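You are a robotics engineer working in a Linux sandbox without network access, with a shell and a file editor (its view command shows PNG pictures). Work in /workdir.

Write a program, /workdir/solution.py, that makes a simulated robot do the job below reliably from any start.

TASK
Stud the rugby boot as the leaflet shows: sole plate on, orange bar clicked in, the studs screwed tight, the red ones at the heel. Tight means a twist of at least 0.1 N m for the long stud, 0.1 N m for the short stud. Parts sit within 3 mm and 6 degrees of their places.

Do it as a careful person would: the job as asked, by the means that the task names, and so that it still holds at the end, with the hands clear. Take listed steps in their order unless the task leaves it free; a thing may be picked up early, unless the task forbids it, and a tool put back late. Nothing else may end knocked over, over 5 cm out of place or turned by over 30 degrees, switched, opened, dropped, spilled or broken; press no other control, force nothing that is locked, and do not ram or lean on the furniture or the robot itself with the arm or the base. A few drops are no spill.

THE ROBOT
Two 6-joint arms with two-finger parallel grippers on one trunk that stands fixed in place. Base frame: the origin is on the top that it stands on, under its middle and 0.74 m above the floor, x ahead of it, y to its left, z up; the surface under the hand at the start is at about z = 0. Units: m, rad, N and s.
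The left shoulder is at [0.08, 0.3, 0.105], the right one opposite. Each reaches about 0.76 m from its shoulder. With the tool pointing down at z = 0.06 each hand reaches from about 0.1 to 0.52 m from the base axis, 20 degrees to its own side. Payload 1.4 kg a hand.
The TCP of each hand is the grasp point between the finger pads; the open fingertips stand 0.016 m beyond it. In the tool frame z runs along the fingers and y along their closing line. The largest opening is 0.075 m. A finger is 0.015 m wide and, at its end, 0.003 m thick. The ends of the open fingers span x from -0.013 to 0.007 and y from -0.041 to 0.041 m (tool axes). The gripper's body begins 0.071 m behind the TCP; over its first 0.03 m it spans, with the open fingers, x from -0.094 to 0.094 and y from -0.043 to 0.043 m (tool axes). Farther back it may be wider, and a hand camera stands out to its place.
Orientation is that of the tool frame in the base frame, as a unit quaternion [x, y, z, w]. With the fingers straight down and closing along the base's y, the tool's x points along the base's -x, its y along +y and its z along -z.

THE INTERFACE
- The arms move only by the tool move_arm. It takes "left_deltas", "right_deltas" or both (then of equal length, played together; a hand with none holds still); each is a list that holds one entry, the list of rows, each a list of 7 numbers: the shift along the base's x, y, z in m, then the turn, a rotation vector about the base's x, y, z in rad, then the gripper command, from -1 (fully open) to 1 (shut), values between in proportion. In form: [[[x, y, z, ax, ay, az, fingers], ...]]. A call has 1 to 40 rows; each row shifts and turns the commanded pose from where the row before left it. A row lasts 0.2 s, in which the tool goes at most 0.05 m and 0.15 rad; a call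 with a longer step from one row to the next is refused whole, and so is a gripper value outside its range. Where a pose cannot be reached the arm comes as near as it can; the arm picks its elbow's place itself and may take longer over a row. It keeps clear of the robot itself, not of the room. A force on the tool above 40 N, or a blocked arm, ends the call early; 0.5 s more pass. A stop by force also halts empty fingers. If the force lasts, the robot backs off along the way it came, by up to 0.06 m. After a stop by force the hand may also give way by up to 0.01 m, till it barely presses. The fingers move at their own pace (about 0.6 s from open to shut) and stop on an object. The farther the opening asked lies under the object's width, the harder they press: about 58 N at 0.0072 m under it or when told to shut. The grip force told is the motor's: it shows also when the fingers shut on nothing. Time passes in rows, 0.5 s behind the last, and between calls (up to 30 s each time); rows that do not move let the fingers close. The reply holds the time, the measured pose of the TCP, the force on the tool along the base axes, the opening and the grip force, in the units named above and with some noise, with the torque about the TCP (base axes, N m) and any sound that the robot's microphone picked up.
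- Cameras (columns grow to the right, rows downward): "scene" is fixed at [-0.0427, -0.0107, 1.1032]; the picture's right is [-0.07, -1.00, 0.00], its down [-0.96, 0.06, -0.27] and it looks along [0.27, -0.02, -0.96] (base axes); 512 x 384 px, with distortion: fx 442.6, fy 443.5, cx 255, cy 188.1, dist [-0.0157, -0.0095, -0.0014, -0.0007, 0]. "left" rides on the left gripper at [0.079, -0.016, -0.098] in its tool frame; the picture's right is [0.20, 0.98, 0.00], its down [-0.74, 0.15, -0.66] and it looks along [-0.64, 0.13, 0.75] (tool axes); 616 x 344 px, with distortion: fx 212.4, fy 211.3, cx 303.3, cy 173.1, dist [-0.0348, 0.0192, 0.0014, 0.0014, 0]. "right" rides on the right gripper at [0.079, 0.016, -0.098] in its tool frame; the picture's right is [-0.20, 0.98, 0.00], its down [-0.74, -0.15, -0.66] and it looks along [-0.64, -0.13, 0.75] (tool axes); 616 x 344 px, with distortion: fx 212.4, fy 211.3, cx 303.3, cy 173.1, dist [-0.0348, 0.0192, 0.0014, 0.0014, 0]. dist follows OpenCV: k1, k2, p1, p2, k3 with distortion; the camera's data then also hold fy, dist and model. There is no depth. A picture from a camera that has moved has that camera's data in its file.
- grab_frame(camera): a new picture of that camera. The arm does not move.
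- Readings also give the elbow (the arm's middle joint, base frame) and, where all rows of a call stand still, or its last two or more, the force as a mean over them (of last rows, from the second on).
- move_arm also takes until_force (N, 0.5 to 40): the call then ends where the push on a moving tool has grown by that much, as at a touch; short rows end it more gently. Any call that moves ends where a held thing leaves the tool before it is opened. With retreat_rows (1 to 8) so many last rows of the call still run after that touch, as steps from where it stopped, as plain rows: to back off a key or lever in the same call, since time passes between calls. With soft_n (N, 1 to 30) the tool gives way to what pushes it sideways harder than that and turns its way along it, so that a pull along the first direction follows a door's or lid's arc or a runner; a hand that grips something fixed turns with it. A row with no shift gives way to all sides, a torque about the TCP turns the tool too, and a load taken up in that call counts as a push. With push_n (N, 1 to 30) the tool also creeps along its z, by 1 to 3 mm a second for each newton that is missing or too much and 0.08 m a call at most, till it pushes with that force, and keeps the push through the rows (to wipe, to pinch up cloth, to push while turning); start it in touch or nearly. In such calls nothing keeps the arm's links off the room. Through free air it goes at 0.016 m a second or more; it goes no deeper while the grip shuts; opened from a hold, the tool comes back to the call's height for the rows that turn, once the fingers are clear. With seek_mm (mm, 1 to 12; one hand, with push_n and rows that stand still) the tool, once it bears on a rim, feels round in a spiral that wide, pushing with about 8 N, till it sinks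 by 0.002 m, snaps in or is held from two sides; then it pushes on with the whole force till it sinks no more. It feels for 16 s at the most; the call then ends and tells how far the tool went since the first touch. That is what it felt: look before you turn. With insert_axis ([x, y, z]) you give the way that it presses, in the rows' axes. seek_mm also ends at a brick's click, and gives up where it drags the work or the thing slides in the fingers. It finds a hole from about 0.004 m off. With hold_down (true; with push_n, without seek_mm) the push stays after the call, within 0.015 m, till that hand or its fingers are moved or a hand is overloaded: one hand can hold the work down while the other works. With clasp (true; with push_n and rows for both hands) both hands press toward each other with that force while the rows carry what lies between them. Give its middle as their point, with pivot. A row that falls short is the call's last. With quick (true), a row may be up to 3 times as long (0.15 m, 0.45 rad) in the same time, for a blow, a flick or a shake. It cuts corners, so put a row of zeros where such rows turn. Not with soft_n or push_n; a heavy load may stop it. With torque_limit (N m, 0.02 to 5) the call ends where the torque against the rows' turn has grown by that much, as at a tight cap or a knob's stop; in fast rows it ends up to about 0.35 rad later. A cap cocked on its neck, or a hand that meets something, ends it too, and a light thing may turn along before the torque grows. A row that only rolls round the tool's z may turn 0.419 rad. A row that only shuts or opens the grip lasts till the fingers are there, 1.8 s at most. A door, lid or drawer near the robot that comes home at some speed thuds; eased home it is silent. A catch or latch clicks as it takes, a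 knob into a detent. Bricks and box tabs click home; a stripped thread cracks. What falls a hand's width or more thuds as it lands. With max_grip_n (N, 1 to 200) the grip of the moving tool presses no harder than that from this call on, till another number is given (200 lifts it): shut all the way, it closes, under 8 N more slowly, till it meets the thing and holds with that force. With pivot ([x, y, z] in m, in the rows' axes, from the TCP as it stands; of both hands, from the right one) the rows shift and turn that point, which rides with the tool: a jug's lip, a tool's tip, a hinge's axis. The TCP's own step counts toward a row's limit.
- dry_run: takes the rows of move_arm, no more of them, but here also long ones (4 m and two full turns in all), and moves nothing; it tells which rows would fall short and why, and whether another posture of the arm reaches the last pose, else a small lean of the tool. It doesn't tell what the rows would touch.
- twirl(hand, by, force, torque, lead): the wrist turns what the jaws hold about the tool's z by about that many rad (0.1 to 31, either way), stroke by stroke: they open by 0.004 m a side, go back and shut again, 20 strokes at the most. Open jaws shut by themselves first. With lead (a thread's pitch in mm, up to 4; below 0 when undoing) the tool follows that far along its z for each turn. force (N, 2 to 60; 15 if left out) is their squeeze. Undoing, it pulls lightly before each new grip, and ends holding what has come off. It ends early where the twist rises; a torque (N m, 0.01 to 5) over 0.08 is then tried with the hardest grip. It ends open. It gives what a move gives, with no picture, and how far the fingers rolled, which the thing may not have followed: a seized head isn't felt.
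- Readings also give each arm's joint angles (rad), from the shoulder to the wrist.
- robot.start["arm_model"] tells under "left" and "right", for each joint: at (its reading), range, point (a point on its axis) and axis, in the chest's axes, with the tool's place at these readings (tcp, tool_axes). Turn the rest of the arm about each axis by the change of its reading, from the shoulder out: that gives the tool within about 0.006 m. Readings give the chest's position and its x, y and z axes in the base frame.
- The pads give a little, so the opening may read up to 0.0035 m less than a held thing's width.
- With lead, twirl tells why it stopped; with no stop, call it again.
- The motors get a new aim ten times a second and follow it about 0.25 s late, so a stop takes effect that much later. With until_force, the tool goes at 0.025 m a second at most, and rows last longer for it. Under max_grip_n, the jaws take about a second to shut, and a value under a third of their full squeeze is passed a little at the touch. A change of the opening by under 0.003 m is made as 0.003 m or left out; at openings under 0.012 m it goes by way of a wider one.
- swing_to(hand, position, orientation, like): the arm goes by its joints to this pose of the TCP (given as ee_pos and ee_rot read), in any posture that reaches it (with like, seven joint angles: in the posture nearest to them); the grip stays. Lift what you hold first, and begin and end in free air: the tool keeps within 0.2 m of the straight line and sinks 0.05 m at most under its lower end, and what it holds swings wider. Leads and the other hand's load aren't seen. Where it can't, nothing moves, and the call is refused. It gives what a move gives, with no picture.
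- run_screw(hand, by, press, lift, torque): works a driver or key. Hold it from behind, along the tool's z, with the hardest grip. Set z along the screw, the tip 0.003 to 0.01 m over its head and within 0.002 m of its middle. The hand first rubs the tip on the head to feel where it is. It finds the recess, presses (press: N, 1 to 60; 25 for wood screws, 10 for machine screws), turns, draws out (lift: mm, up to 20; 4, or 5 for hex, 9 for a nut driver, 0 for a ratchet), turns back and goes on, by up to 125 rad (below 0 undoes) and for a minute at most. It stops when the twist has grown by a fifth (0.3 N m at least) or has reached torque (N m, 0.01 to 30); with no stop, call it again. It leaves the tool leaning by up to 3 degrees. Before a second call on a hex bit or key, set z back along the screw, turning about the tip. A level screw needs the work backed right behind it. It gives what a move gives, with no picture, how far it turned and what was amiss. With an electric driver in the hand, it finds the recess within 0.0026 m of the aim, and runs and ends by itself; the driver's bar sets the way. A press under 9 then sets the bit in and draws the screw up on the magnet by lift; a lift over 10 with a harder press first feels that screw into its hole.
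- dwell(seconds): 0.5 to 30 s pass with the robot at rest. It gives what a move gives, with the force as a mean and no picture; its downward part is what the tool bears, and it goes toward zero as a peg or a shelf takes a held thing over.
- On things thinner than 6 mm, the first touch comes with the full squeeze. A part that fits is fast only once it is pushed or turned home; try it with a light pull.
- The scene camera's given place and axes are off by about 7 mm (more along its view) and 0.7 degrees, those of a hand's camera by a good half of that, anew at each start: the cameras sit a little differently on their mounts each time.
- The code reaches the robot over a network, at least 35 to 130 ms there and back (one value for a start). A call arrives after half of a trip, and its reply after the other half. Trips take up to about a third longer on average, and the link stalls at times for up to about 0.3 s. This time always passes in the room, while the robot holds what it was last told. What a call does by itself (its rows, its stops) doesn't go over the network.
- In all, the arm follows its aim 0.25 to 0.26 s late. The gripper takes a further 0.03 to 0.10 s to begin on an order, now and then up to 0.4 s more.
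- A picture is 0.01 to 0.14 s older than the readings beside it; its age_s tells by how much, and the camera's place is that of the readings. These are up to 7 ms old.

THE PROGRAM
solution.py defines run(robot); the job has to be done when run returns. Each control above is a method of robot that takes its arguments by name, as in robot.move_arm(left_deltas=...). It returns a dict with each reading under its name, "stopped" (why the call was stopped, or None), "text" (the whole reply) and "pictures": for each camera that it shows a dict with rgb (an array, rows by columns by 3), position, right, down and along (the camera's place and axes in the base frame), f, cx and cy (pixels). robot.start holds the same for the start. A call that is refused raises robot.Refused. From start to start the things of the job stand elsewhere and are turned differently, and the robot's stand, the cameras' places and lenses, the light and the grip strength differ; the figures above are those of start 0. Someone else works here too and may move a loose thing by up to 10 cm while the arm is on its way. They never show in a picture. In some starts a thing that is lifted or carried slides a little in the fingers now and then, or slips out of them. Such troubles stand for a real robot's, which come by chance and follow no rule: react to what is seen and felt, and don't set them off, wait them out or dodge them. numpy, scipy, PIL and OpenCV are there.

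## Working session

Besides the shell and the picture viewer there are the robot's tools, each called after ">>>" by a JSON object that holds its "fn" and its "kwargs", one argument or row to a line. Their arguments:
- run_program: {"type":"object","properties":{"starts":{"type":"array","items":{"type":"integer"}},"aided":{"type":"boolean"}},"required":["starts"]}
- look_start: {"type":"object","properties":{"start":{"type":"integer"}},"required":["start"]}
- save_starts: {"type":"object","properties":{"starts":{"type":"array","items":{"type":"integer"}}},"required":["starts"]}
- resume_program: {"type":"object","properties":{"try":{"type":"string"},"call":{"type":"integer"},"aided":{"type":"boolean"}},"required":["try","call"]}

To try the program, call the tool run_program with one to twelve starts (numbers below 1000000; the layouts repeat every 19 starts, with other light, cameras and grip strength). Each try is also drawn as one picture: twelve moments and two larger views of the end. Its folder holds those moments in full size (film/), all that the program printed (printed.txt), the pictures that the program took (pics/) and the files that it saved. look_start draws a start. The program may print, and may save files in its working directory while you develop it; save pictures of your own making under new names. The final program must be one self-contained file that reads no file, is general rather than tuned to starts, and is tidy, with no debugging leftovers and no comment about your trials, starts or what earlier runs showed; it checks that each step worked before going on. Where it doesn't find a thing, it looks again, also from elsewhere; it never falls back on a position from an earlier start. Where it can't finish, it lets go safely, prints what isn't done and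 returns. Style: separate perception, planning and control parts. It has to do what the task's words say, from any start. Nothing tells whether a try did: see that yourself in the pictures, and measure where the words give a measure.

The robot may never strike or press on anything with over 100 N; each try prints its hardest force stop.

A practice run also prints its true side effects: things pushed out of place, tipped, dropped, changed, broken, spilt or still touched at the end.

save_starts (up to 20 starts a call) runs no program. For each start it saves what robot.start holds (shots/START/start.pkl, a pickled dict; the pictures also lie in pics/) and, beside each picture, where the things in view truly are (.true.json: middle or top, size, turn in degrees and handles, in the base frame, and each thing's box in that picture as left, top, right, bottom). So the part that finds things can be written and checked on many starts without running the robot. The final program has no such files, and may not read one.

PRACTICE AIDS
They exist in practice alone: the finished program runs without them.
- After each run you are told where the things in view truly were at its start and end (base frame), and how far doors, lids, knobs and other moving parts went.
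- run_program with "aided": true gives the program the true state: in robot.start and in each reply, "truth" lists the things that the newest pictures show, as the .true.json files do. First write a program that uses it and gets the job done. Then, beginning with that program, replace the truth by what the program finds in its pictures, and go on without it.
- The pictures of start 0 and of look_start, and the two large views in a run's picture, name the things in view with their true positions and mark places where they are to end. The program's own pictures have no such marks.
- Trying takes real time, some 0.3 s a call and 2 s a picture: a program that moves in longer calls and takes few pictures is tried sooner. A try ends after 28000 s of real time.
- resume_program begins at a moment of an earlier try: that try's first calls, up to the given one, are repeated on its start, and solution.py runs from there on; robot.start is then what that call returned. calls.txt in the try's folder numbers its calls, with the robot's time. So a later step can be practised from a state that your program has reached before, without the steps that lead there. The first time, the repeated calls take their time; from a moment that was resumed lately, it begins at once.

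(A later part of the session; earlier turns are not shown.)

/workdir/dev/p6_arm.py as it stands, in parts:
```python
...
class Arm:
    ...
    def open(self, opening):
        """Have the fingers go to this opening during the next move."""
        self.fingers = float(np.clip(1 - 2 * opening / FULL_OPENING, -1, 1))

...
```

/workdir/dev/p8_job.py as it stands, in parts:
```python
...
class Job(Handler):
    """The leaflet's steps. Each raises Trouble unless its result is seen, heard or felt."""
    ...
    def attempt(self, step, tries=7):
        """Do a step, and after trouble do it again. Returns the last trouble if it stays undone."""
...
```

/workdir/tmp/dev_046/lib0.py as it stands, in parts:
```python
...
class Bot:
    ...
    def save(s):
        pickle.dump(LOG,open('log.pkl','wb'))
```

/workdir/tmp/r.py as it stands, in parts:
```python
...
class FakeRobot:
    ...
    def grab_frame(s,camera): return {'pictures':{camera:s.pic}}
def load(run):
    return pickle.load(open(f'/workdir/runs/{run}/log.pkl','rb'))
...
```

```bash
cd /workdir && ls runs/047_start204 runs/047_start204/pics && sed -n 40,85p runs/047_start204/calls.txt | cut -c1-220; sed -n 12,95p dev/p9_grips.py
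```

```text
runs/047_start204:
calls.txt
film
film.png
pics
printed.txt
solution.py

runs/047_start204/pics:
000_left.json
000_left.png
000_right.json
000_right.png
000_scene.json
000_scene.png
004_scene.json
004_scene.png
006_left.json
006_left.png
009_left.json
009_left.png
011_left.json
011_left.png
014_left.json
014_left.png
018_right.json
018_right.png
021_right.json
021_right.png
023_right.json
023_right.png
026_right.json
026_right.png
031_right.json
031_right.png
033_right.json
033_right.png
038_left.json
038_left.png
040_left.json
040_left.png
043_left.json
043_left.png
046_left.json
046_left.png
050_left.json
050_left.png
061_left.json
061_left.png
075_left.json
075_left.png
081_right.json
081_right.png
085_right.json
085_right.png
100_scene.json
100_scene.png
102_left.json
102_left.png
104_left.json
104_left.png
107_left.json
107_left.png
109_left.json
109_left.png
113_right.json
113_right.png
115_right.json
115_right.png
118_right.json
118_right.png
120_right.json
120_right.png
123_scene.json
123_scene.png
125_left.json
125_left.png
127_left.json
127_left.png
129_left.json
129_left.png
132_left.json
132_left.png
135_right.json
135_right.png
138_right.json
138_right.png
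140_right.json
140_right.png
142_right.json
142_right.png
145_scene.json
145_scene.png
147_left.json
147_left.png
149_left.json
149_left.png
151_left.json
151_left.png
154_left.json
154_left.png
157_right.json
157_right.png
159_right.json
159_right.png
162_right.json
162_right.png
164_right.json
164_right.png
166_scene.json
166_scene.png
168_left.json
168_left.png
170_left.json
170_left.png
172_left.json
172_left.png
175_left.json
175_left.png
178_right.json
178_right.png
180_right.json
180_right.png
182_right.json
182_right.png
185_right.json
185_right.png
187_scene.json
187_scene.png
189_left.json
189_left.png
191_left.json
191_left.png
193_left.json
193_left.png
195_left.json
195_left.png
199_right.json
199_right.png
201_right.json
201_right.png
203_right.json
203_right.png
205_right.json
205_right.png
208_scene.json
208_scene.png
210_left.json
210_left.png
212_left.json
212_left.png
214_left.json
214_left.png
216_left.json
216_left.png
220_right.json
220_right.png
222_right.json
222_right.png
224_right.json
224_right.png
226_right.json
226_right.png
229_scene.json
229_scene.png
231_left.json
231_left.png
233_left.json
233_left.png
235_left.json
235_left.png
237_left.json
237_left.png
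241_right.json
241_right.png
243_right.json
243_right.png
245_right.json
245_right.png
247_right.json
247_right.png
249_scene.json
249_scene.png
251_left.json
251_left.png
253_left.json
253_left.png
255_left.json
255_left.png
257_left.json
257_left.png
261_right.json
261_right.png
263_right.json
263_right.png
265_right.json
265_right.png
267_right.json
267_right.png
269_scene.json
269_scene.png
271_left.json
271_left.png
273_left.json
273_left.png
275_left.json
275_left.png
277_left.json
277_left.png
280_right.json
280_right.png
283_right.json
283_right.png
285_right.json
285_right.png
287_right.json
287_right.png
289_scene.json
289_scene.png
291_left.json
291_left.png
293_left.json
293_left.png
295_left.json
295_left.png
297_left.json
297_left.png
300_right.json
300_right.png
302_right.json
302_right.png
305_right.json
305_right.png
307_right.json
307_right.png
40 100.2 s move_arm
41 101.2 s move_arm
42 102.2 s move_arm
43 103.2 s move_arm
44 105.2 s move_arm
45 110.4 s move_arm
46 110.5 s grab_frame
47 112.7 s move_arm
48 113.7 s move_arm
49 114.7 s move_arm
50 115.7 s move_arm
51 116.7 s move_arm
52 117.7 s move_arm
53 118.7 s move_arm
54 120.7 s move_arm
55 124.0 s move_arm
56 125.0 s move_arm
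57 126.8 s move_arm
58 126.9 s grab_frame
59 128.0 s move_arm
60 129.8 s move_arm
61 135.6 s move_arm
62 139.8 s move_arm
63 139.9 s grab_frame
64 141.2 s move_arm
65 143.4 s move_arm
66 143.5 s grab_frame
67 145.0 s move_arm
68 146.0 s move_arm
69 147.0 s move_arm
70 148.2 s move_arm
71 149.2 s move_arm
72 150.2 s move_arm
73 151.2 s move_arm
74 153.2 s move_arm
75 154.9 s move_arm
76 155.9 s move_arm
77 157.9 s move_arm
78 162.9 s move_arm
79 163.0 s grab_frame
80 165.8 s move_arm
81 165.9 s grab_frame
82 170.3 s move_arm
83 170.4 s grab_frame
84 173.2 s move_arm
85 173.4 s grab_frame
RAILS = np.outer([-0.0145, 0.0145], Y)          # beside the slot; only there has the plate two parallel faces
TIP_HEIGHT = 0.0022
STROKE_HEIGHT = 0.0038          # lower, they are wedged between stud and plate; higher, they slide off the hex
STUD_PINCH = 0.008 * Z
ENTERED = SHANK - 0.002          # height of a stud's seat over the plate when its thread begins to catch
CATCH, STROKE = np.radians(40), np.radians(60)
GOOD_EASE = 0.45


@dataclass
class Move:
    """How an arm takes a thing, and the tool's pose where it leaves it: in its seat, or on the table on the way."""
    arm: object
    take: np.ndarray
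    opening: float
    leave: np.ndarray
    merit: float
    final: bool = True


@dataclass
class Screwing:
    """A stud in its hole: a yaw at which the fingers face its flats, how far they turned it, how often missed it."""
    kind: str
    hole: np.ndarray
    flats: float
    turned: float = 0.0
    misses: int = 0

    @property
    def height(self):
        return max(ENTERED - PITCH * self.turned / (2 * np.pi), 0)

    def tool(self, centre, yaw, lean):
        return pinching(centre + (STROKE_HEIGHT + 0.5 * self.height) * Z, tool_axes(yaw, lean))

    def facing(self, yaw):
        """The yaw that faces two flats and leaves most of a stroke that may begin at `yaw`."""
        return yaw + 0.1 - (yaw + 0.1 - self.flats) % STROKE


def yaw_of(tool):
    return heading(np.cross(tool[:3, 1], Z))


def footing(part):
    """A frame at the point that the fingertips reach when they grip a thing, with x along the thing."""
    if part.kind == "plate":
        return part.T @ pose(GRIP_POINTS["plate"])
    if part.kind == "bar":
        point = apply(part.T, GRIP_POINTS[part.kind])
        return flat_pose(*point[:2], heading(part.T[:, 0]), point[2])
    if part.on_end:
        return pose(part.T[:3, 3] + TIP_HEIGHT * Z)
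    return flat_pose(*apply(part.T, STUD_PINCH)[:2], heading(part.T[:, 2]), part.ground + TIP_HEIGHT)


def worst_in_turn(ease, turn):
    """For each of YAWS (last axis), the least ease on a clockwise turn from it."""
    return np.min([np.roll(ease, k, axis=-1) for k in range(round(turn / YAWS[1]) + 1)], axis=0)


def takes(part, direct=True):
    """Tool poses that grip a thing, with their openings and awkwardness. Only `direct` ones can seat it."""
    leans, usual = LEANS[LEANS < 0.9], OPENINGS[part.kind]
    ways = [(point, yaw, 0, usual, 0) for point in (RAILS if part.kind == "plate" else [0 * Z])
            for yaw in ((0, np.pi) if part.kind in GRIP_POINTS else (0,))]
    if part.kind == "plate" and not direct:
        ways += [((a + b) / 2 - GRIP_POINTS["plate"] * (1, 1, 0), heading(a - b) + side, 0, norm(a - b) - 0.003, 0.6)
                 for a, b in (HOLES[[2, 4]], HOLES[[3, 5]]) for side in (-np.pi / 2, np.pi / 2)]
    elif part.kind == "bar" and not direct:
        ways = [(slide * X + (0.013 * abs(roll) - 0.005) * Z, yaw + skew, roll, usual,
                 8 * abs(slide) + abs(roll) + abs(skew))
                for slide in (0, -0.02, 0.02) for yaw in (0, np.pi)
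                for skew in (0, -0.25, 0.25) for roll in (0, -0.2, 0.2)]
    elif part.kind in STUD_LENGTH and part.on_end:
        ways, leans = [(0 * Z, yaw, 0, usual, 0) for yaw in YAWS], LEANS[abs(LEANS - 0.57) < 0.14]
    elif not direct:
        ways = [(0.015 * abs(roll) * Z - 0.002 * X + slide * direction(yaw), yaw, roll,
                 usual + 0.008 * (abs(np.sin(yaw)) > 0.6),
                 0.2 * abs(np.sin(yaw)) + 0.3 * abs(np.sin(2 * yaw)) + abs(roll) + 30 * abs(slide))
                for yaw in np.radians(np.arange(0, 360, 15))
                for roll in 0.15 * np.arange(-2, 3) for slide in (0, -0.004, 0.004)]
    found = [(footing(part) @ pinching(point, rot(roll * direction(yaw)) @ tool_axes(yaw, lean)), opening, awkward)
```

```bash
cd /workdir && cat dev/p3_vision.py | sed -n 95,295p; cat tmp/ed.py
```

```text
    def __init__(self, points, along, colour):
        self.points, self.along, self.colour = points, along, np.broadcast_to(colour, points.shape)

    def __add__(self, other):
        return Edges(*(np.vstack(pair) for pair in zip(self.parts(), other.parts())))

    def __getitem__(self, which):
        return Edges(*(part[which] for part in self.parts()))

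    def parts(self):
        return self.points, self.along, self.colour

    def moved(self, T):
        return Edges(apply(T, self.points), self.along @ T[:3, :3].T, self.colour)

    def seen_from(self, eye):
        return self


def line_edges(corners, spacing, colour=(0, 0, 0), closed=False):
    corners = np.array(corners, float)
    if corners.shape[1] == 2:
        corners = np.c_[corners, np.zeros(len(corners))]
    points, along = [], []
    for a, b in list(zip(corners, np.roll(corners, -1, axis=0)))[:None if closed else -1]:
        count = max(1, round(norm(b - a) / spacing))
        points += [a + (b - a) * (k + 0.5) / count for k in range(count)]
        along += [(b - a) / count] * count
    return Edges(np.array(points), np.array(along), colour)


def hole_edges(centres, radius, colour, count=10):
    out = np.array([direction(angle) for angle in np.arange(count) * 2 * np.pi / count])
    points = np.array(centres)[:, None] + radius * out
    along = np.tile(np.cross(out, Z), (len(centres), 1)) * 2 * np.pi * radius / count
    return Edges(points.reshape(-1, 3), along, colour)


class Slab:
    """A flat thing: its outline, which shows at its lower side where its wall is in sight, and its marks."""

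    def __init__(self, outline, thickness, marks):
        self.outline, self.thickness, self.marks = outline, thickness, marks

    def seen_from(self, eye):
        points, along, colour = self.outline.parts()
        walled = (np.cross(along, Z) * (eye - points)).sum(1) > 0
        outline = Edges(points - self.thickness * walled[:, None] * Z, along, colour)
        return outline if self.marks is None else outline + self.marks


class Solid:
    """A small thing made of convex pieces. Creases show wherever they face the eye, soft edges only in outline."""

    def __init__(self, pieces, spacing):
        self.corners, self.planes, edges, faces = np.vstack(pieces), [], [], []
        for corners in pieces:
            hull = ConvexHull(corners)
            self.planes.append(np.unique(hull.equations.round(6), axis=0))
            for face, neighbours in enumerate(hull.neighbors):
                for k, other in enumerate(neighbours):
                    sides = hull.equations[[face, other]]
                    if other > face and sides[0, :3] @ sides[1, :3] < 0.9999:
                        edges.append(line_edges(corners[np.delete(hull.simplices[face], k)], spacing))
                        faces += [sides] * len(edges[-1].points)
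        self.edges, self.faces = sum(edges[1:], edges[0]), np.array(faces)
        self.crease = (self.faces[:, 0, :3] * self.faces[:, 1, :3]).sum(1) < 0.7

    def seen_from(self, eye):
        sight = eye - self.edges.points
        facing = np.einsum("nfk,nk->nf", self.faces[..., :3], sight / norm(sight)[:, None])
        outline = facing.prod(1) < 0
        shown = np.flatnonzero(np.where(self.crease, facing.max(1) > 0.1, outline))
        for planes in self.planes:
            height = self.edges.points[shown] @ planes[:, :3].T + planes[:, 3] + 0.0001
            rise = sight[shown] @ planes[:, :3].T + 1e-12
            enter, leave = np.where(rise < 0, -height / rise, 0).max(1), np.where(rise > 0, -height / rise, 1).min(1)
            shown = shown[enter > leave]
        return self.edges[shown]


class Placed:
    """A model that is given another frame."""

    def __init__(self, model, T):
        self.model, self.T = model, T

    def seen_from(self, eye):
        return self.model.seen_from(apply(inv(self.T), eye)).moved(self.T)


def edge_pixels(view, edges, M):
    """Where edges lie in the picture, the unit vectors across them toward their right, and their lengths."""
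    points = apply(M, edges.points)
    pixels = view.project(points)
    step = 100 * (view.project(points + 0.01 * edges.along @ M[:3, :3].T) - pixels)
    return pixels, step[:, ::-1] * (-1, 1) / (norm(step)[:, None] + 1e-12), norm(step)


def match_edges(view, edges, M, reach, faint=2.0):
    """For each edge point in sight, the shift (px) across the edge to the likeliest step in the picture."""
    pixels, across, _ = edge_pixels(view, edges, M)
    offsets = np.arange(-reach - 1, reach + 1.01, 0.5)
    ladder = pixels[:, None] + offsets[:, None] * across[:, None]
    profile, seen = view.sample(view.rgb, ladder), view.sees(ladder)
    slope = profile[:, :-2] - profile[:, 2:]
    strength = norm(slope) * (np.einsum("nmc,nc->nm", slope, edges.colour) >= 0)
    before, peak, after = strength[:, :-2], strength[:, 1:-1], strength[:, 2:]
    offsets = offsets[2:-2]
    merit = np.sqrt(peak) * np.exp(-0.5 * (offsets / (0.8 * reach)) ** 2)
    merit *= (peak >= before) & (peak > after) & (peak > faint) & seen[:, :-4] & seen[:, 4:]
    best = np.arange(len(pixels)), merit.argmax(1)
    bend = np.minimum(before[best] - 2 * peak[best] + after[best], -1e-6)
    shift = offsets[best[1]] + 0.25 * (before[best] - after[best]) / bend
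    return pixels, across, shift, np.where(merit[best] > 0, peak[best], 0), seen[:, len(offsets) // 2 + 2]


@dataclass
class Fit:
    """A thing's pose in a camera's frame, the covariance of its twist, and how much of it matched."""
    M: np.ndarray
    cover: np.ndarray
    matched: int
    seen: int

    @property
    def share(self):
        return self.matched / max(self.seen, 1)


def track(view, model, M, spread, reaches=(6, 3, 2, 1.5), noise=0.5):
    """Fit a model's edges to the picture, from a pose M whose twist is known within `spread`."""
    start, prior = M, np.diag(1 / np.square(spread))
    for reach in reaches:
        edges = model.seen_from(inv(M)[:3, 3])
        pixels, across, shift, strength, seen = match_edges(view, edges, M, reach)
        aim = pixels + shift[:, None] * across
        for _ in range(3):
            points = apply(M, edges.points)
            depth = np.maximum(points[:, 2:], 0.005)
            gain = across * view.focal / depth
            gain = np.c_[gain, -(gain * points[:, :2]).sum(1, keepdims=True) / depth] @ M[:3, :3]
            J = np.c_[gain, np.cross(edges.points, gain)]
            miss = ((aim - view.project(points)) * across).sum(1)
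            weight = strength / (strength + 4) / (1 + (miss / (0.4 * reach)) ** 2) ** 2 / noise ** 2
            cover = np.linalg.inv(J.T @ (weight[:, None] * J) + prior)
            M = M @ twist(cover @ (J.T @ (weight * miss) - prior @ untwist(inv(start) @ M)))
    matched = int(((strength > 0) & (abs(miss) < 0.7)).sum())
    return Fit(M, cover, matched, int(seen.sum()))


def grain(view):
    """For each pixel, the doubled direction of its gradient, as long as the gradient is clear, and a toll."""
    gx, gy = (cv2.Sobel(np.log(view.rgb + 8), cv2.CV_32F, *order, scale=1 / 8) for order in ((1, 0), (0, 1)))
    xx, xy, yy = (gx * gx).sum(2), (gx * gy).sum(2), (gy * gy).sum(2)
    steep = np.sqrt(xx + yy + 1e-9)
    steep *= steep + 0.15
    return np.dstack([(xx - yy) / steep, 2 * xy / steep, np.full_like(xy, -0.1)]) * view.open[..., None]


def scan(views, model, poses, shifts):
    """How many mm of a model's edges show in all of a camera's pictures, for each pose M and each shift in pixels."""
    view, grains, scores = views[0], [grain(view) for view in views], []
    for M in poses:
        pixels, across, length = edge_pixels(view, model.seen_from(inv(M)[:3, 3]), M)
        wanted = np.c_[across[:, 0] ** 2 - across[:, 1] ** 2, 2 * across.prod(1), np.ones(len(across))]
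        shown = [np.einsum("spk,pk->sp", view.sample(image, shifts[:, None] + pixels), wanted) for image in grains]
        scores.append(np.min(shown, axis=0) @ length * M[2, 3] / view.focal[0] / MM)
    return np.array(scores)


def search(views, kind, count):
    """The likeliest poses of a thing that stands on the table, from the contrast across its outline."""
    edges, cell = kind.model.outline, kind.cell
    edges = edges[np.linspace(0, len(edges.points) - 1, 44).astype(int)]
    left = 0.9 * cell * np.cross(Z, edges.along) / norm(edges.along)[:, None]
    pairs = apply(kind.rest, np.stack([edges.points + left, edges.points - left], axis=1))
    heights, level = np.unique(pairs[..., 2].round(2 if np.ptp(pairs[..., 2]) > 0.01 else 3), return_inverse=True)
    rim = int(norm(pairs[..., :2]).max() / cell) + 2
    xs, ys = (np.arange(low - rim * cell, high + rim * cell, cell) for low, high in WORK_AREA)
    yaws = np.arange(0, 2 * np.pi, np.radians(5))
    score = np.zeros((len(yaws), len(xs) - 2 * rim, len(ys) - 2 * rim), np.float32)
    for view in views:
        shade = np.log(np.maximum(view.rgb @ edges.colour[0].astype(np.float32), 0) + 10) / 0.3
        shade[view.open == 0] = np.nan
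        maps = []
        for height in heights:
            pixels = view.pixels(np.stack(np.meshgrid(xs, ys, [height], indexing="ij"), axis=-1)[:, :, 0])
            maps.append(np.where(view.sees(pixels), view.sample(shade, pixels), np.float32(np.nan)))
        for sheet, yaw in zip(score, yaws):
            corners = rim + np.round((pairs @ rot(yaw * Z).T)[..., :2] / cell).astype(int)
            for levels, pair in zip(level.reshape(-1, 2), corners):
                bright, dark = (maps[k][i:i + len(sheet), j:j + sheet.shape[1]] for k, (i, j) in zip(levels, pair))
                sheet += cv2.patchNaNs(np.clip(bright - dark, -1, 1), 0)
    found = []
    for _ in range(count):
        k, i, j = np.unravel_index(score.argmax(), score.shape)
        found.append(flat_pose(xs[i + rim], ys[j + rim], yaws[k]) @ kind.rest)
        score[abs(wrap(yaws - yaws[k])) < 0.5, max(i - 5, 0):i + 6, max(j - 5, 0):j + 6] = -np.inf
    return found
def sub(f,a,b):
    s=open('/workdir/dev/'+f+'.py').read(); assert s.count(a)==1,(f,a[:80],s.count(a)); open('/workdir/dev/'+f+'.py','w').write(s.replace(a,b))
def cut(f,a,b,new):
    """replace from marker a up to (not including) marker b; b=None means end of file"""
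    s=open('/workdir/dev/'+f+'.py').read(); assert s.count(a)==1,(f,a[:80],s.count(a)); i=s.index(a); j=len(s) if b is None else s.index(b,i+1)
    open('/workdir/dev/'+f+'.py','w').write(s[:i]+new+s[j:])
```

```bash
cd /workdir && python -c "
from PIL import Image
ims=[Image.open(f'runs/047_start204/pics/{n}.png') for n in ['046_left','050_left','061_left','075_left','081_right','085_right']]
W,H=616,344
o=Image.new('RGB',(W*2,H*3))
for i,m in enumerate(ims): o.paste(m,((i%2)*W,(i//2)*H))
o.save('tmp/a.png')"; cat runs/047_start204/pics/061_left.json | head -c 600; sed -n 1,40p runs/047_start204/calls.txt | tr '\n' ';'
```

```text
{"position": [0.3548, 0.0761, 0.2265], "right": [0.9842, 0.1117, -0.1373], "down": [0.1584, -0.2095, 0.9649], "along": [0.079, -0.9714, -0.2239], "f": 212.4, "cx": 303.3, "cy": 173.1, "fy": 211.3, "dist": [-0.0348, 0.0192, 0.0014, 0.0014, 0], "model": "radial", "age_s": 0.019}1 4.0 s move_arm;2 8.2 s move_arm;3 8.3 s grab_frame;4 11.5 s move_arm;5 11.6 s grab_frame;6 16.0 s move_arm;7 16.1 s grab_frame;8 18.8 s move_arm;9 18.8 s grab_frame;10 26.5 s move_arm;11 26.5 s grab_frame;12 31.8 s move_arm;13 35.0 s move_arm;14 35.0 s grab_frame;15 39.5 s move_arm;16 39.6 s grab_frame;17 42.3 s move_arm;18 42.4 s grab_frame;19 50.0 s move_arm;20 50.1 s grab_frame;21 55.3 s move_arm;22 64.0 s move_arm;23 64.1 s grab_frame;24 67.4 s move_arm;25 67.5 s grab_frame;26 71.7 s move_arm;27 77.0 s move_arm;28 77.1 s grab_frame;29 80.5 s move_arm;30 80.6 s grab_frame;31 84.5 s move_arm;32 84.6 s grab_frame;33 89.9 s move_arm;34 90.0 s grab_frame;35 91.2 s move_arm;36 96.5 s move_arm;37 96.5 s grab_frame;38 98.0 s move_arm;39 99.0 s move_arm;40 100.2 s move_arm;
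```

View /workdir/tmp/a.png

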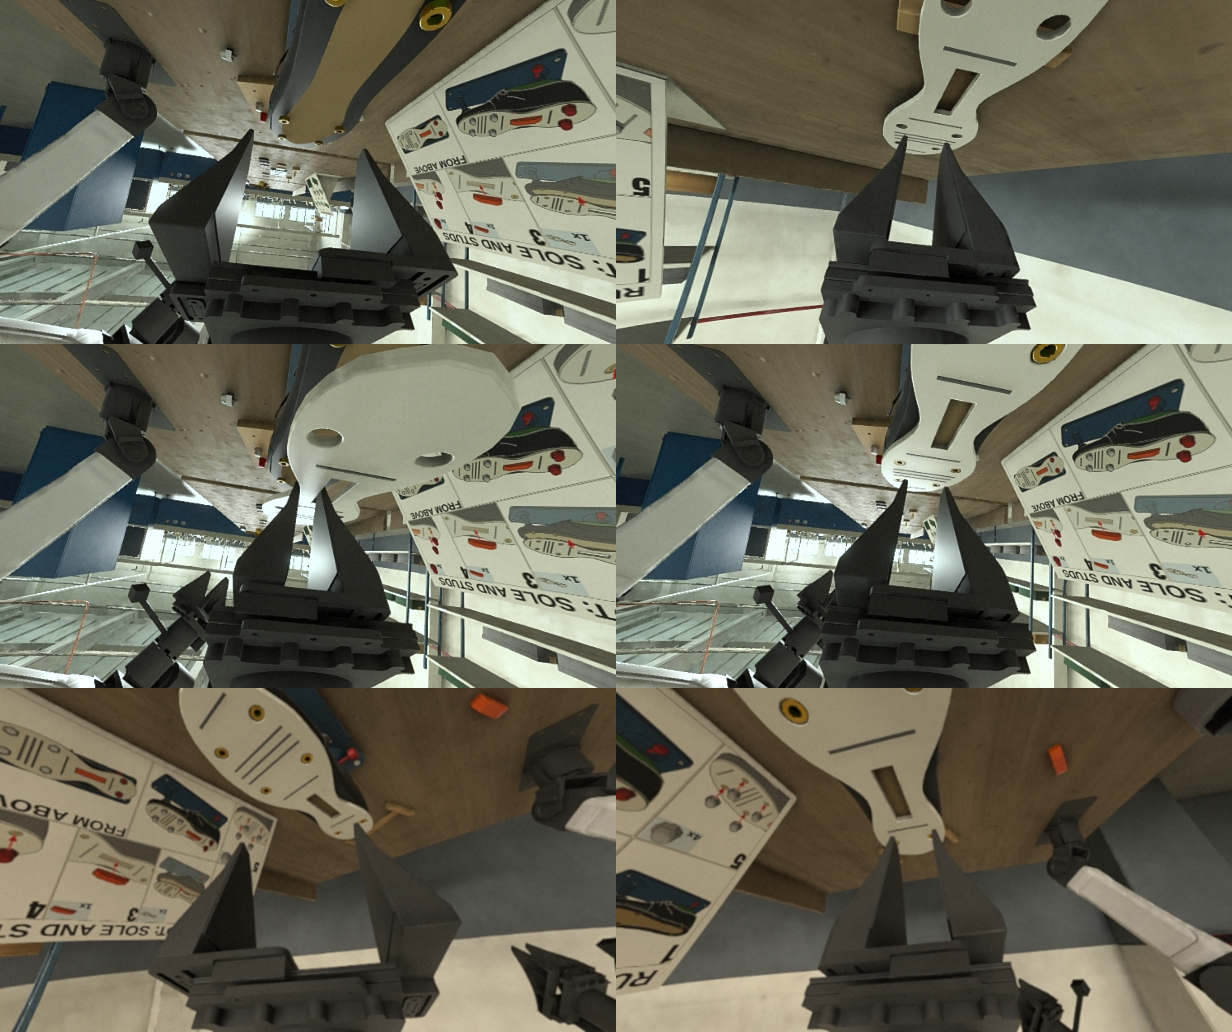

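```bash
cd /workdir && cat dev/y7.py | head -30; cat > dev/y8.py <<'E'

def work(robot):
    job = Job(robot)
    for step in (job.survey, job.fit_plate):
        t = job.attempt(step, 3)
        if t: print('stopped', t); break
    job.attempt(job.park)
E
./mk dev/y8.py
```

```text
RNG=None; DROP={'left':{},'n':None}
_rows=Arm.rows_to; _travel=Arm.travel
def rows_to(arm,aim):
    if DROP['n'] is not None:
        DROP['n']-=1
        if DROP['n']<0: arm.open(max(arm.opening+0.02,0.03)); DROP['done']=True
    return _rows(arm,aim)
def travel(arm,goal,obstacles,step=0.035):
    job=JOB[0]; kind=job.carried[0].kind if job.carried and len(arm.load) else None
    if kind and DROP['left'].get(kind,0)>0 and not job.carried[0].upset and DROP.get('id')!=id(job.carried[0]) and RNG.random()<0.8:
        DROP['id']=id(job.carried[0]); DROP['left'][kind]-=1
        corners=find_path(arm.shape(),arm.q,goal,obstacles); path=paced(arm.chain,[arm.q,*corners],step); k=min(int(RNG.integers(0,13)),len(path)-3)
        DROP['n']=k; load,arm.load=arm.load,()
        try: arm.drive(path[:k+5],rest=1)
        finally: DROP['n']=None
        note('dropped',kind,k,arm.tool[:3,3]); raise Trouble('it slipped from the fingers')
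    if kind: DROP['id']=id(job.carried[0])
    return _travel(arm,goal,obstacles,step)
Arm.rows_to=rows_to; Arm.travel=travel
def screw_down(job,stud): job.scene.fitted(stud.kind,job.scene.frame('plate')@pose(stud.hole+0.005*Z))
Job.screw_down=screw_down
_work=work
def work(robot):
    global RNG
    RNG=np.random.default_rng(int(abs(robot.start['left_ee_pos'][0]*1e4+robot.start['right_ee_pos'][2]*1e7)))
    DROP['left']=dict(plate=int(RNG.random()<0.6),bar=3,long=2,short=3)
    _work(robot)
```

>>> {"fn": "run_program", "kwargs": {
  "starts": [204],
  "aided": true
}}

```text
start 204: the program ran to its end; ended at 133 s after 58 calls; force stops 0; side effects: none; picture: runs/048_start204/film.png
truly, at the start (base frame, m): sole plate middle [0.408, 0.268, 0.015], turned 23.0 degrees; torsion bar middle [0.15, 0.08, 0.007], turned -60.0 degrees; long stud middle [0.463, -0.284, 0.009], turned -174.0 degrees; long stud middle [0.289, -0.428, 0.022], turned -81.0 degrees; short stud middle [0.238, -0.238, 0.009], turned -180.0 degrees; short stud middle [0.281, -0.376, 0.02], turned -81.0 degrees; short stud middle [0.399, -0.355, 0.009], turned 7.0 degrees; short stud middle [0.506, -0.363, 0.009], turned -31.0 degrees; sole plate rest middle [0.407, 0.271, 0.006], turned 23.0 degrees; stud holder middle [0.307, -0.373, 0.008], turned -81.0 degrees; leaflet middle [0.666, -0.163, 0.133], turned -88.0 degrees
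truly, at the end (base frame, m): sole plate middle [0.367, -0.1, 0.14], turned -90.0 degrees; long stud middle [0.463, -0.284, 0.009], turned -174.0 degrees; long stud middle [0.289, -0.428, 0.022], turned -81.0 degrees; short stud middle [0.238, -0.238, 0.009], turned -180.0 degrees; short stud middle [0.281, -0.376, 0.02], turned -81.0 degrees; short stud middle [0.399, -0.355, 0.009], turned 7.0 degrees; short stud middle [0.506, -0.363, 0.009], turned -31.0 degrees; stud holder middle [0.307, -0.373, 0.008], turned -81.0 degrees; sole plate rest middle [0.407, 0.271, 0.006], turned 23.0 degrees
```

```bash
cd /workdir && python tmp/n.py 048_start204 plan gripped "in hand" hover lowered wiggled "plate off" trouble; python - <<'E'
import pickle,glob,numpy as np
np.set_printoptions(precision=4,suppress=True,linewidth=170)
for f in sorted(glob.glob('runs/04[0-8]*/log.pkl')):
    L=pickle.load(open(f,'rb'))
    for k,e in L:
        if k=='note' and e['tag']=='plate off':
            t=[x for x in e['truth'] if x['name']=='sole plate']
            print(f[5:18],e['a'][0]*1000,e['a'][1]*1000,e['a'][2],t[0].get('middle') if t else None)
E
```

```text
== 048_start204
85 plan: plate[414, 266, 17] y23 t0 s0 L m1.25 40>40  || [408, 268, 15] y23 t0
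103 gripped: 14.0  || [408, 268, 15] y25 t0
111 in hand: plate T[0.1, 1.6, 0.1][0.2, -0.0, 1.8]  || [369, -97, 190] y-87 t1
119 hover: [0.0,0.5,0.0]  || [366, -100, 148] y-90 t1
121 lowered: [0.5,0.8,1.0] [2.7,2.5,-0.5,-0.8]  || [366, -100, 142] y-90 t1
124 wiggled: [0.1,0.8,1.1] [1.8,1.4,0.8,0.4]  || [366, -100, 142] y-90 t1
127 plate off: [0.6,1.0,-0.3] [-0.3,-0.2,-0.4,-0.3,-0.5,-0.4] True  || [367, -100, 140] y-90 t0
040_start21/l [-0.5419 -0.9366 -0.2595] [ 0.0462 -0.1171 -0.1945 -0.4224 -0.3396 -0.5295] True None
040_start40/l [ 0.0865 -0.4412 -0.7837] [-0.8614 -0.9482 -0.6915 -0.8125 -0.644  -0.7448] True None
040_start41/l [ 1.1173  0.2888 -1.0766] [-1.3228 -1.0674 -1.2338 -0.8776 -1.1274 -0.8305] True None
040_start44/l [ 0.1535  1.6947 -0.2176] [-0.2719 -0.3519 -0.1367 -0.2483 -0.1018 -0.1948] True None
040_start47/l [ 0.6039  0.3115 -0.3064] [-0.4099 -0.5226 -0.1859 -0.3432 -0.1227 -0.2538] True None
040_start48/l [ 0.6722  0.501  -0.146 ] [-0.3553 -0.1654 -0.2566  0.0083 -0.1638  0.057 ] True None
041_start60/l [ 0.5331  0.6046 -0.5233] [-0.644  -0.5502 -0.5739 -0.4429 -0.519  -0.4099] True None
041_start63/l [ 1.229  -0.1708 -0.5125] [-0.5902 -0.5589 -0.5203 -0.4767 -0.4825 -0.4462] True None
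041_start64/l [ 0.6864 -0.6184  0.2161] [-0.2021  0.0232  0.1256  0.4401  0.3239  0.586 ] True None
041_start66/l [ 1.2938  0.1936 -0.3388] [-0.6176 -0.3904 -0.4644 -0.1473 -0.3386 -0.0744] True None
041_start67/l [ 0.8655  0.3297 -0.5391] [-0.5458 -0.4651 -0.6058 -0.4933 -0.6091 -0.5153] True None
041_start68/l [ 1.1244  1.0637 -0.4566] [-0.9194 -0.8762 -0.382  -0.3217 -0.1454 -0.0951] True None
041_start69/l [ 0.2183  0.5726 -0.5991] [-0.8812 -0.8415 -0.5649 -0.5095 -0.4217 -0.3756] True None
041_start70/l [ 0.6826 -0.0475 -0.6999] [-0.8383 -0.6165 -0.8547 -0.5452 -0.8014 -0.5434] True None
041_start71/l [1.5671 0.8529 0.3239] [0.2359 0.3665 0.2344 0.4165 0.2691 0.4209] True None
041_start72/l [ 0.8809  0.0339 -0.829 ] [-1.1129 -0.7432 -1.0741 -0.5583 -0.9576 -0.5277] True None
041_start74/l [ 0.2588  0.473  -0.1501] [-0.4095 -0.1982 -0.2669  0.0279 -0.1499  0.0958] True None
043_start76/l [ 1.2088 -0.0746 -0.2896] [-0.5178 -0.5257 -0.228  -0.2391 -0.1089 -0.1181] True None
043_start77/l [-0.8908 -0.1426 -0.4322] [-0.3121 -0.488  -0.3119 -0.5575 -0.3596 -0.5642] True None
043_start78/l [ 1.2118  0.1851 -0.2747] [-0.3815 -0.379  -0.2511 -0.2476 -0.1958 -0.1929] True None
043_start80/l [ 0.2275  0.1469 -0.1392] [-0.1505  0.0671 -0.3211 -0.0173 -0.3334 -0.0803] True None
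043_start81/l [ 0.8219  0.7141 -0.1572] [-0.363  -0.18   -0.2629 -0.0076 -0.1713  0.0414] True None
043_start82/l [ 1.2713  0.1386 -0.4016] [-0.7275 -0.2973 -0.6879 -0.0877 -0.5546 -0.0545] True None
043_start83/l [ 0.772  -0.8145  0.4743] [0.3099 0.3905 0.4455 0.5579 0.5241 0.6178] True None
043_start84/l [ 0.8221 -0.0775 -0.0163] [-0.1439  0.347  -0.4017  0.2832 -0.3764  0.1943] True None
043_start88/l [-0.8963  0.0825 -0.2989] [-0.3087 -0.5575 -0.0856 -0.4327 -0.0597 -0.349 ] True None
043_start92/l [-0.0412  1.1967 -0.08  ] [-0.4199 -0.4079 -0.0084  0.0083  0.167   0.181 ] True None
043_start93/l [ 1.2922  0.6442 -0.2531] [-0.3103 -0.1431 -0.3811 -0.1477 -0.3653 -0.1708] True None
043_start94/l [ 0.6735  0.6864 -0.351 ] [-0.3552 -0.2812 -0.4128 -0.3095 -0.4168 -0.3308] True None
044_start100/ [ 1.4333 -0.1594 -0.445 ] [-0.7881 -0.692  -0.444  -0.3099 -0.274  -0.1622] True None
044_start102/ [-0.4799  0.2833 -0.4351] [-0.0965  0.0588 -0.6482 -0.4316 -0.8369 -0.6564] True None
044_start104/ [-0.3471  2.2871  5.064 ] [5.0874 4.6014 5.4704 4.7922 5.4988 4.9337] False None
044_start104/ [-0.3531 -0.5849  7.3889] [6.4937 6.6379 7.4819 7.6831 7.9345 8.1022] False None
044_start104/ [-1.2546 -0.1264  6.3619] [7.2648 7.29   6.1234 6.1586 5.6526 5.682 ] False None
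044_start104/ [1.4028 1.0736 7.7263] [6.1268 6.1913 8.0563 8.1463 8.8812 8.9562] False None
044_start105/ [-0.4555  0.8091 -0.4298] [-0.6692 -0.3968 -0.6031 -0.2231 -0.5016 -0.1849] True None
044_start106/ [ 0.9986  0.6818 -0.1545] [-0.4045 -0.2758 -0.2035 -0.024  -0.0845  0.0651] True None
044_start108/ [ 1.1462  0.0153 -0.4837] [-0.7865 -0.381  -0.7546 -0.1889 -0.6312 -0.1598] True None
044_start109/ [ 0.7962  0.5438 -0.0833] [-0.352  -0.0441 -0.2798  0.1499 -0.166   0.1921] True None
044_start111/ [ 0.7188 -0.1568 -0.7472] [-0.9271 -0.9719 -0.6659 -0.7284 -0.5687 -0.6209] True None
044_start95/l [ 1.0323  0.5385 -0.683 ] [-0.683  -0.6515 -0.7096 -0.6658 -0.7123 -0.6757] True None
044_start98/l [ 0.9461  0.9481 -0.3798] [-0.9646 -0.7758 -0.3992 -0.1359 -0.1114  0.108 ] True None
045_start103/ [ 0.4413 -0.358  -0.6283] [-0.5814 -0.3981 -0.795  -0.5392 -0.8346 -0.6214] True None
045_start105/ [ 0.7962  0.9545 -0.2706] [-0.5571 -0.4861 -0.2619 -0.1628 -0.1191 -0.0365] True None
045_start106/ [ 0.7054  1.1276 -0.1495] [-0.4743 -0.1894 -0.313   0.0846 -0.1682  0.1632] True None
045_start107/ [ 0.4512  0.3648 -0.2916] [-0.5689 -0.3659 -0.397  -0.1137 -0.27   -0.0339] True None
045_start110/ [ 0.0831  0.2013 -0.8591] [-1.1897 -0.877  -1.0447 -0.6084 -0.8992 -0.5356] True None
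045_start111/ [ 0.6505  0.265  -0.4   ] [-0.4875 -0.5164 -0.3544 -0.3949 -0.3066 -0.3403] True None
046_start103/ [ 0.3664  0.1813 -1.0581] [-0.98   -0.7923 -1.2361 -0.9741 -1.2923 -1.074 ] True None
046_start106/ [ 0.865   1.0967 -0.0185] [-0.3637 -0.215  -0.0616  0.1459  0.1052  0.2781] True None
046_start107/ [ 0.0977  0.2357 -0.3861] [-0.5486 -0.4449 -0.435  -0.2902 -0.3593 -0.2386] True None
046_start111/ [-0.7497 -0.0764 -0.1435] [-0.2684 -0.1651 -0.2011 -0.0569 -0.1448 -0.0247] True None
046_start116/ [-0.5445 -0.0386 -0.2664] [-0.1954 -0.2529 -0.2347 -0.3149 -0.2667 -0.3335] True None
046_start95/l [ 0.982  -0.3497 -0.5899] [-0.6671 -0.4424 -0.7618 -0.4483 -0.7405 -0.4792] True None
046_start97/l [-0.2055  0.1364 -0.6249] [-0.3101 -0.5832 -0.4691 -0.8502 -0.6097 -0.9273] True None
048_start204/ [ 0.5967  1.0398 -0.3463] [-0.2646 -0.1935 -0.4263 -0.327  -0.4746 -0.3919] True None
```

```bash
cd /workdir && cat > solution.py <<'E'
def run(robot):
    r = robot.grab_frame(camera="left")
    print([t for t in r.get("truth", []) if "plate" in str(t.get("name"))][:1])
    print(r["left_ee_pos"], r["left_ee_rot"])
E
```

```text
(no output)
```

>>> {"fn": "resume_program", "kwargs": {
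  "try": "runs/047_start204",
  "call": 57,
  "aided": true
}}

```text
start 204: the program crashed; ended at 127 s after 1 calls; force stops 0; side effects: none; picture: runs/049_start204/film.png
truly, at the start (base frame, m): sole plate middle [0.408, 0.268, 0.015], turned 23.0 degrees; torsion bar middle [0.15, 0.08, 0.007], turned -60.0 degrees; long stud middle [0.463, -0.284, 0.009], turned -174.0 degrees; long stud middle [0.289, -0.428, 0.022], turned -81.0 degrees; short stud middle [0.238, -0.238, 0.009], turned -180.0 degrees; short stud middle [0.281, -0.376, 0.02], turned -81.0 degrees; short stud middle [0.399, -0.355, 0.009], turned 7.0 degrees; short stud middle [0.506, -0.363, 0.009], turned -31.0 degrees; sole plate rest middle [0.407, 0.271, 0.006], turned 23.0 degrees; stud holder middle [0.307, -0.373, 0.008], turned -81.0 degrees; leaflet middle [0.666, -0.163, 0.133], turned -88.0 degrees
truly, at the end (base frame, m): sole plate middle [0.367, -0.1, 0.14], turned -90.0 degrees; long stud middle [0.463, -0.284, 0.009], turned -174.0 degrees; long stud middle [0.289, -0.428, 0.022], turned -81.0 degrees; short stud middle [0.238, -0.238, 0.009], turned -180.0 degrees; short stud middle [0.281, -0.376, 0.02], turned -81.0 degrees; short stud middle [0.399, -0.355, 0.009], turned 7.0 degrees; short stud middle [0.506, -0.363, 0.009], turned -31.0 degrees; stud holder middle [0.307, -0.373, 0.008], turned -81.0 degrees; leaflet middle [0.666, -0.163, 0.133], turned -88.0 degrees; sole plate rest middle [0.407, 0.271, 0.006], turned 23.0 degrees
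[{'name': 'sole plate', 'centre': [0.367, -0.1, 0.14], 'size': [0.284, 0.099, 0.005], 'yaw': -90.0, 'tilt': 0, 'foot_top_z': [0.138, 0.143]}]
Traceback (most recent call last):
  File "solution.py", line 4, in run
    print(r["left_ee_pos"], r["left_ee_rot"])
          ~^^^^^^^^^^^^^^^
KeyError: 'left_ee_pos'
```

```bash
cd /workdir && ./mk && cat tmp/u3.py; sed -n 1,94p dev/p3_vision.py; python - <<'E'
import pickle,numpy as np
L=pickle.load(open('runs/048_start204/log.pkl','rb'))
for k,e in L:
    if k=='view': print(e['hand'],round(e['clock'],1),e['tag'],np.round(e['pic']['position'],4))
import glob,json
for f in sorted(glob.glob('runs/047_start204/pics/0*.json')): print(f[-15:],json.load(open(f))['position'])
E
```

```text
exec(open('/workdir/tmp/u1.py').read().split("if __name__")[0])
def state(run,clock):
    L=load(run); job=Job(FakeRobot(L[0][1])); arms={a.hand:a for a in job.arms}; sc=job.scene; first=None
    for k,e in L[1:]:
        if e['clock']>clock+0.5: break
        if k=='view' and e['hand']: arms[e['hand']].calibration.values=e['values']
        if k=='play': a=arms[e['hand']]; a.q,a.opening=e['q'],e['opening']
        if k=='note':
            first=first or e
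            for n,T in e['things'].items(): sc.things[n]=Thing(n,T,[1e-4]*6)
    sc.fixtures['rest']=[Box(first['things']['plate'],*e) for e in PLATE_REST]; sc.fixtures['board']=[Box(sc.frame('boot'),*BACKBOARD)]
    return job
def names(job): return [k for k,v in job.scene.furniture().items() if k!='plate' for b in v]+['balls']
if __name__=='__main__':
  job=state('039_start21',91); pl=job.planner; P=Part('plate',job.scene.frame('plate'),0.012); N=names(job)
  print('leaflet',job.scene.frame('leaflet'))
  tools,ops,awk=takes(P,False)
  for arm in job.arms:
    obs=pl.obstacles(arm,P,True); res=[]
    for T,op in zip(tools,ops):
        q=arm.motors(np.array([T,shifted(T,0.04*Z)])); sl=arm.chain.slack(q).min()
        if sl<-0.1: continue
        sh=arm.shape(op,()); g=sh.gaps(q,obs); r=g/sh.margins; i,k=np.unravel_index(r.argmin(),r.shape); b=sh.balls(q)[i,k]; d=[o.distance(b[None])[0] for o in obs]
        print(arm.hand,T[:3,3],'yaw %.0f lean %.0f op %.0f slack %.2f gap %.1f ball %d/%d'%(np.degrees(yaw_of(T)),lean(T),op*1000,sl,g[i,k]*1000,k,len(sh.tool)),N[np.argmin(d)],q[0].round(2))

# ======================================================================================
# Perception: pictures, edge models and their fit
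# ======================================================================================

# Corners (mm) of one finger, with y from its pad, and of the gripper's body.
FINGER_HULL = MM * np.array([(5, 0, 16.8), (-7.3, 0, 11.8), (7, 2.5, 15.5), (10, 20, -50), (11, 0, -60),
                             (11, 21, -70), (-52, 0, -46), (-52, 0, -70)])
BODY_HULL = MM * np.array([(x, y, z) for x, z in ((12, -63), (-40, -60), (12, -95)) for y in (-58, 58)])
WORK_AREA = ((-0.1, 0.9), (-0.7, 0.7))


class View:
    """A hand camera's picture and the arm's state. Poses named M are those of things in the camera's frame."""

    def __init__(self, picture, calibration=None, q=None, lag=None, opening=None):
        self.calibration, self.q, self.lag, self.opening = calibration, q, lag, opening
        self.rgb = cv2.GaussianBlur(np.asarray(picture["rgb"], np.float32), (0, 0), 0.6)
        self.focal = np.array([picture["f"], picture.get("fy", picture["f"])])
        self.centre = np.array([picture["cx"], picture["cy"]])
        self.dist = np.array(picture.get("dist", [0] * 5), float)
        self.open = self.bare().open

    def bare(self):
        """The same view with nothing marked as unseen."""
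        view = copy.copy(self)
        view.open = np.pad(np.ones_like(self.rgb[2:-2, 2:-2, 0]), 2)
        return view

    def project(self, points):
        depth = np.maximum(points[..., 2], 1e-3)
        x, y = np.clip(points[..., 0] / depth, -3, 3), np.clip(points[..., 1] / depth, -3, 3)
        k1, k2, p1, p2, k3 = self.dist
        r2 = np.minimum(x * x + y * y, 3.5)
        gain = 1 + r2 * (k1 + r2 * (k2 + r2 * k3))
        bent = np.stack([x * gain + 2 * p1 * x * y + p2 * (r2 + 2 * x * x),
                         y * gain + 2 * p2 * x * y + p1 * (r2 + 2 * y * y)], axis=-1)
        return np.where(points[..., 2:] > 0.005, bent * self.focal + self.centre, -999.0)

    @property
    def camera(self):
        return self.calibration.camera(self.q, self.lag)

    def pixels(self, points):
        """Where points of the base frame lie in the picture."""
        return self.project(apply(inv(self.camera), points))

    def rays(self, pixels):
        K = np.array([[self.focal[0], 0, self.centre[0]], [0, self.focal[1], self.centre[1]], [0, 0, 1]])
        flat = cv2.undistortPoints(np.reshape(pixels, (-1, 1, 2)).astype(float), K, self.dist)[:, 0]
        return np.c_[flat, np.ones(len(flat))]

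    def sample(self, image, pixels):
        grid = np.asarray(pixels, np.float32).reshape(len(pixels), -1, 2)
        values = cv2.remap(image, grid, None, cv2.INTER_LINEAR)
        return values.reshape(pixels.shape[:-1] + image.shape[2:])

    def sees(self, pixels):
        return self.sample(self.open, pixels) > 0.99

    def silhouette(self, corners, grow=0):
        """The picture's pixels that a convex body with these corners (camera frame) covers."""
        mask = np.zeros(self.open.shape, np.uint8)
        corners = corners[corners[:, 2] > 0.01]
        if len(corners) >= 3:
            share = np.linspace(0, 1, 5)[:, None, None, None]
            points = (share * corners[:, None] + (1 - share) * corners).reshape(-1, 3)
            cv2.fillConvexPoly(mask, cv2.convexHull(np.round(self.project(points)).astype(np.int32)), 1)
        return cv2.dilate(mask, np.ones((2 * grow + 1,) * 2, np.uint8)) > 0

    def without(self, bodies, grow=1):
        """The same view with what these convex bodies hide marked as unseen."""
        view = copy.copy(self)
        view.open = self.open.copy()
        for corners in bodies:
            view.open[self.silhouette(corners, grow)] = 0
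        return view

    def hide_balls(self, centres, radii):
        rows, columns = self.open.shape
        coarse = np.stack(np.meshgrid(np.arange(1.5, columns, 4), np.arange(1.5, rows, 4)), axis=-1)
        rays, centres = self.rays(coarse), apply(inv(self.camera), centres)
        along = rays @ centres.T / norm(rays)[:, None]
        free = ((along < 0) | (norm(centres) ** 2 - along ** 2 > np.square(radii))).all(1).reshape(coarse.shape[:2])
        self.open *= cv2.resize(free.astype(np.float32), (columns, rows), interpolation=cv2.INTER_NEAREST)

    def past_hand(self, grow=2):
        finger = FINGER_HULL + (0, self.opening / 2, 0)
        to_lens = inv(self.calibration.lens())
        return self.without([apply(to_lens, body) for body in (finger, finger * (1, -1, 1), BODY_HULL)], grow)


class Edges:
    """Points on edges, the stretch that each stands for, and the colour by which its left outshines its right."""
None 8.2  [-0.0704 -0.8465  0.4379]
left 11.6  [0.1216 0.2458 0.353 ]
left 16.3  [0.2908 0.0785 0.4983]
left 19.1  [0.3296 0.2528 0.4878]
left 26.9  [0.289  0.291  0.5065]
right 35.4  [ 0.1211 -0.2441  0.3541]
right 39.9  [ 0.2907 -0.0782  0.4993]
right 42.7  [ 0.3279 -0.2544  0.482 ]
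right 50.6  [ 0.2971 -0.2853  0.502 ]
right 64.7  [ 0.2721 -0.2387  0.298 ]
right 68.1  [ 0.1962 -0.0849  0.3013]
left 77.8  [0.3344 0.1054 0.268 ]
left 81.2  [ 0.1972 -0.0286  0.2641]
left 85.4  [0.3088 0.2219 0.236 ]
left 91.0 plan [0.3553 0.0757 0.2176]
left 97.6 plan [0.268  0.1879 0.089 ]
left 110.7 gripped [0.3549 0.0756 0.2276]
left 127.0 wiggled [0.3627 0.0744 0.2207]
s/000_left.json [0.3189, 0.2784, 0.2198]
/000_right.json [0.3217, -0.2787, 0.2219]
/000_scene.json [-0.0704, -0.8465, 0.4379]
/004_scene.json [-0.0704, -0.8465, 0.4379]
s/006_left.json [0.1216, 0.2465, 0.3533]
s/009_left.json [0.2914, 0.0783, 0.4981]
s/011_left.json [0.3289, 0.2531, 0.4866]
s/014_left.json [0.2891, 0.2904, 0.5059]
/018_right.json [0.1217, -0.2437, 0.3551]
/021_right.json [0.2912, -0.079, 0.5002]
/023_right.json [0.3285, -0.2547, 0.4835]
/026_right.json [0.2933, -0.2874, 0.5031]
/031_right.json [0.2719, -0.2438, 0.3]
/033_right.json [0.1964, -0.0867, 0.3031]
s/038_left.json [0.3337, 0.1069, 0.2666]
s/040_left.json [0.1973, -0.0302, 0.2641]
s/043_left.json [0.3084, 0.2205, 0.2373]
s/046_left.json [0.3562, 0.0741, 0.2183]
s/050_left.json [0.2667, 0.187, 0.0889]
s/061_left.json [0.3548, 0.0761, 0.2265]
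s/075_left.json [0.3587, 0.0754, 0.221]
/081_right.json [0.2667, -0.255, 0.3096]
/085_right.json [0.3402, -0.1784, 0.2499]
```

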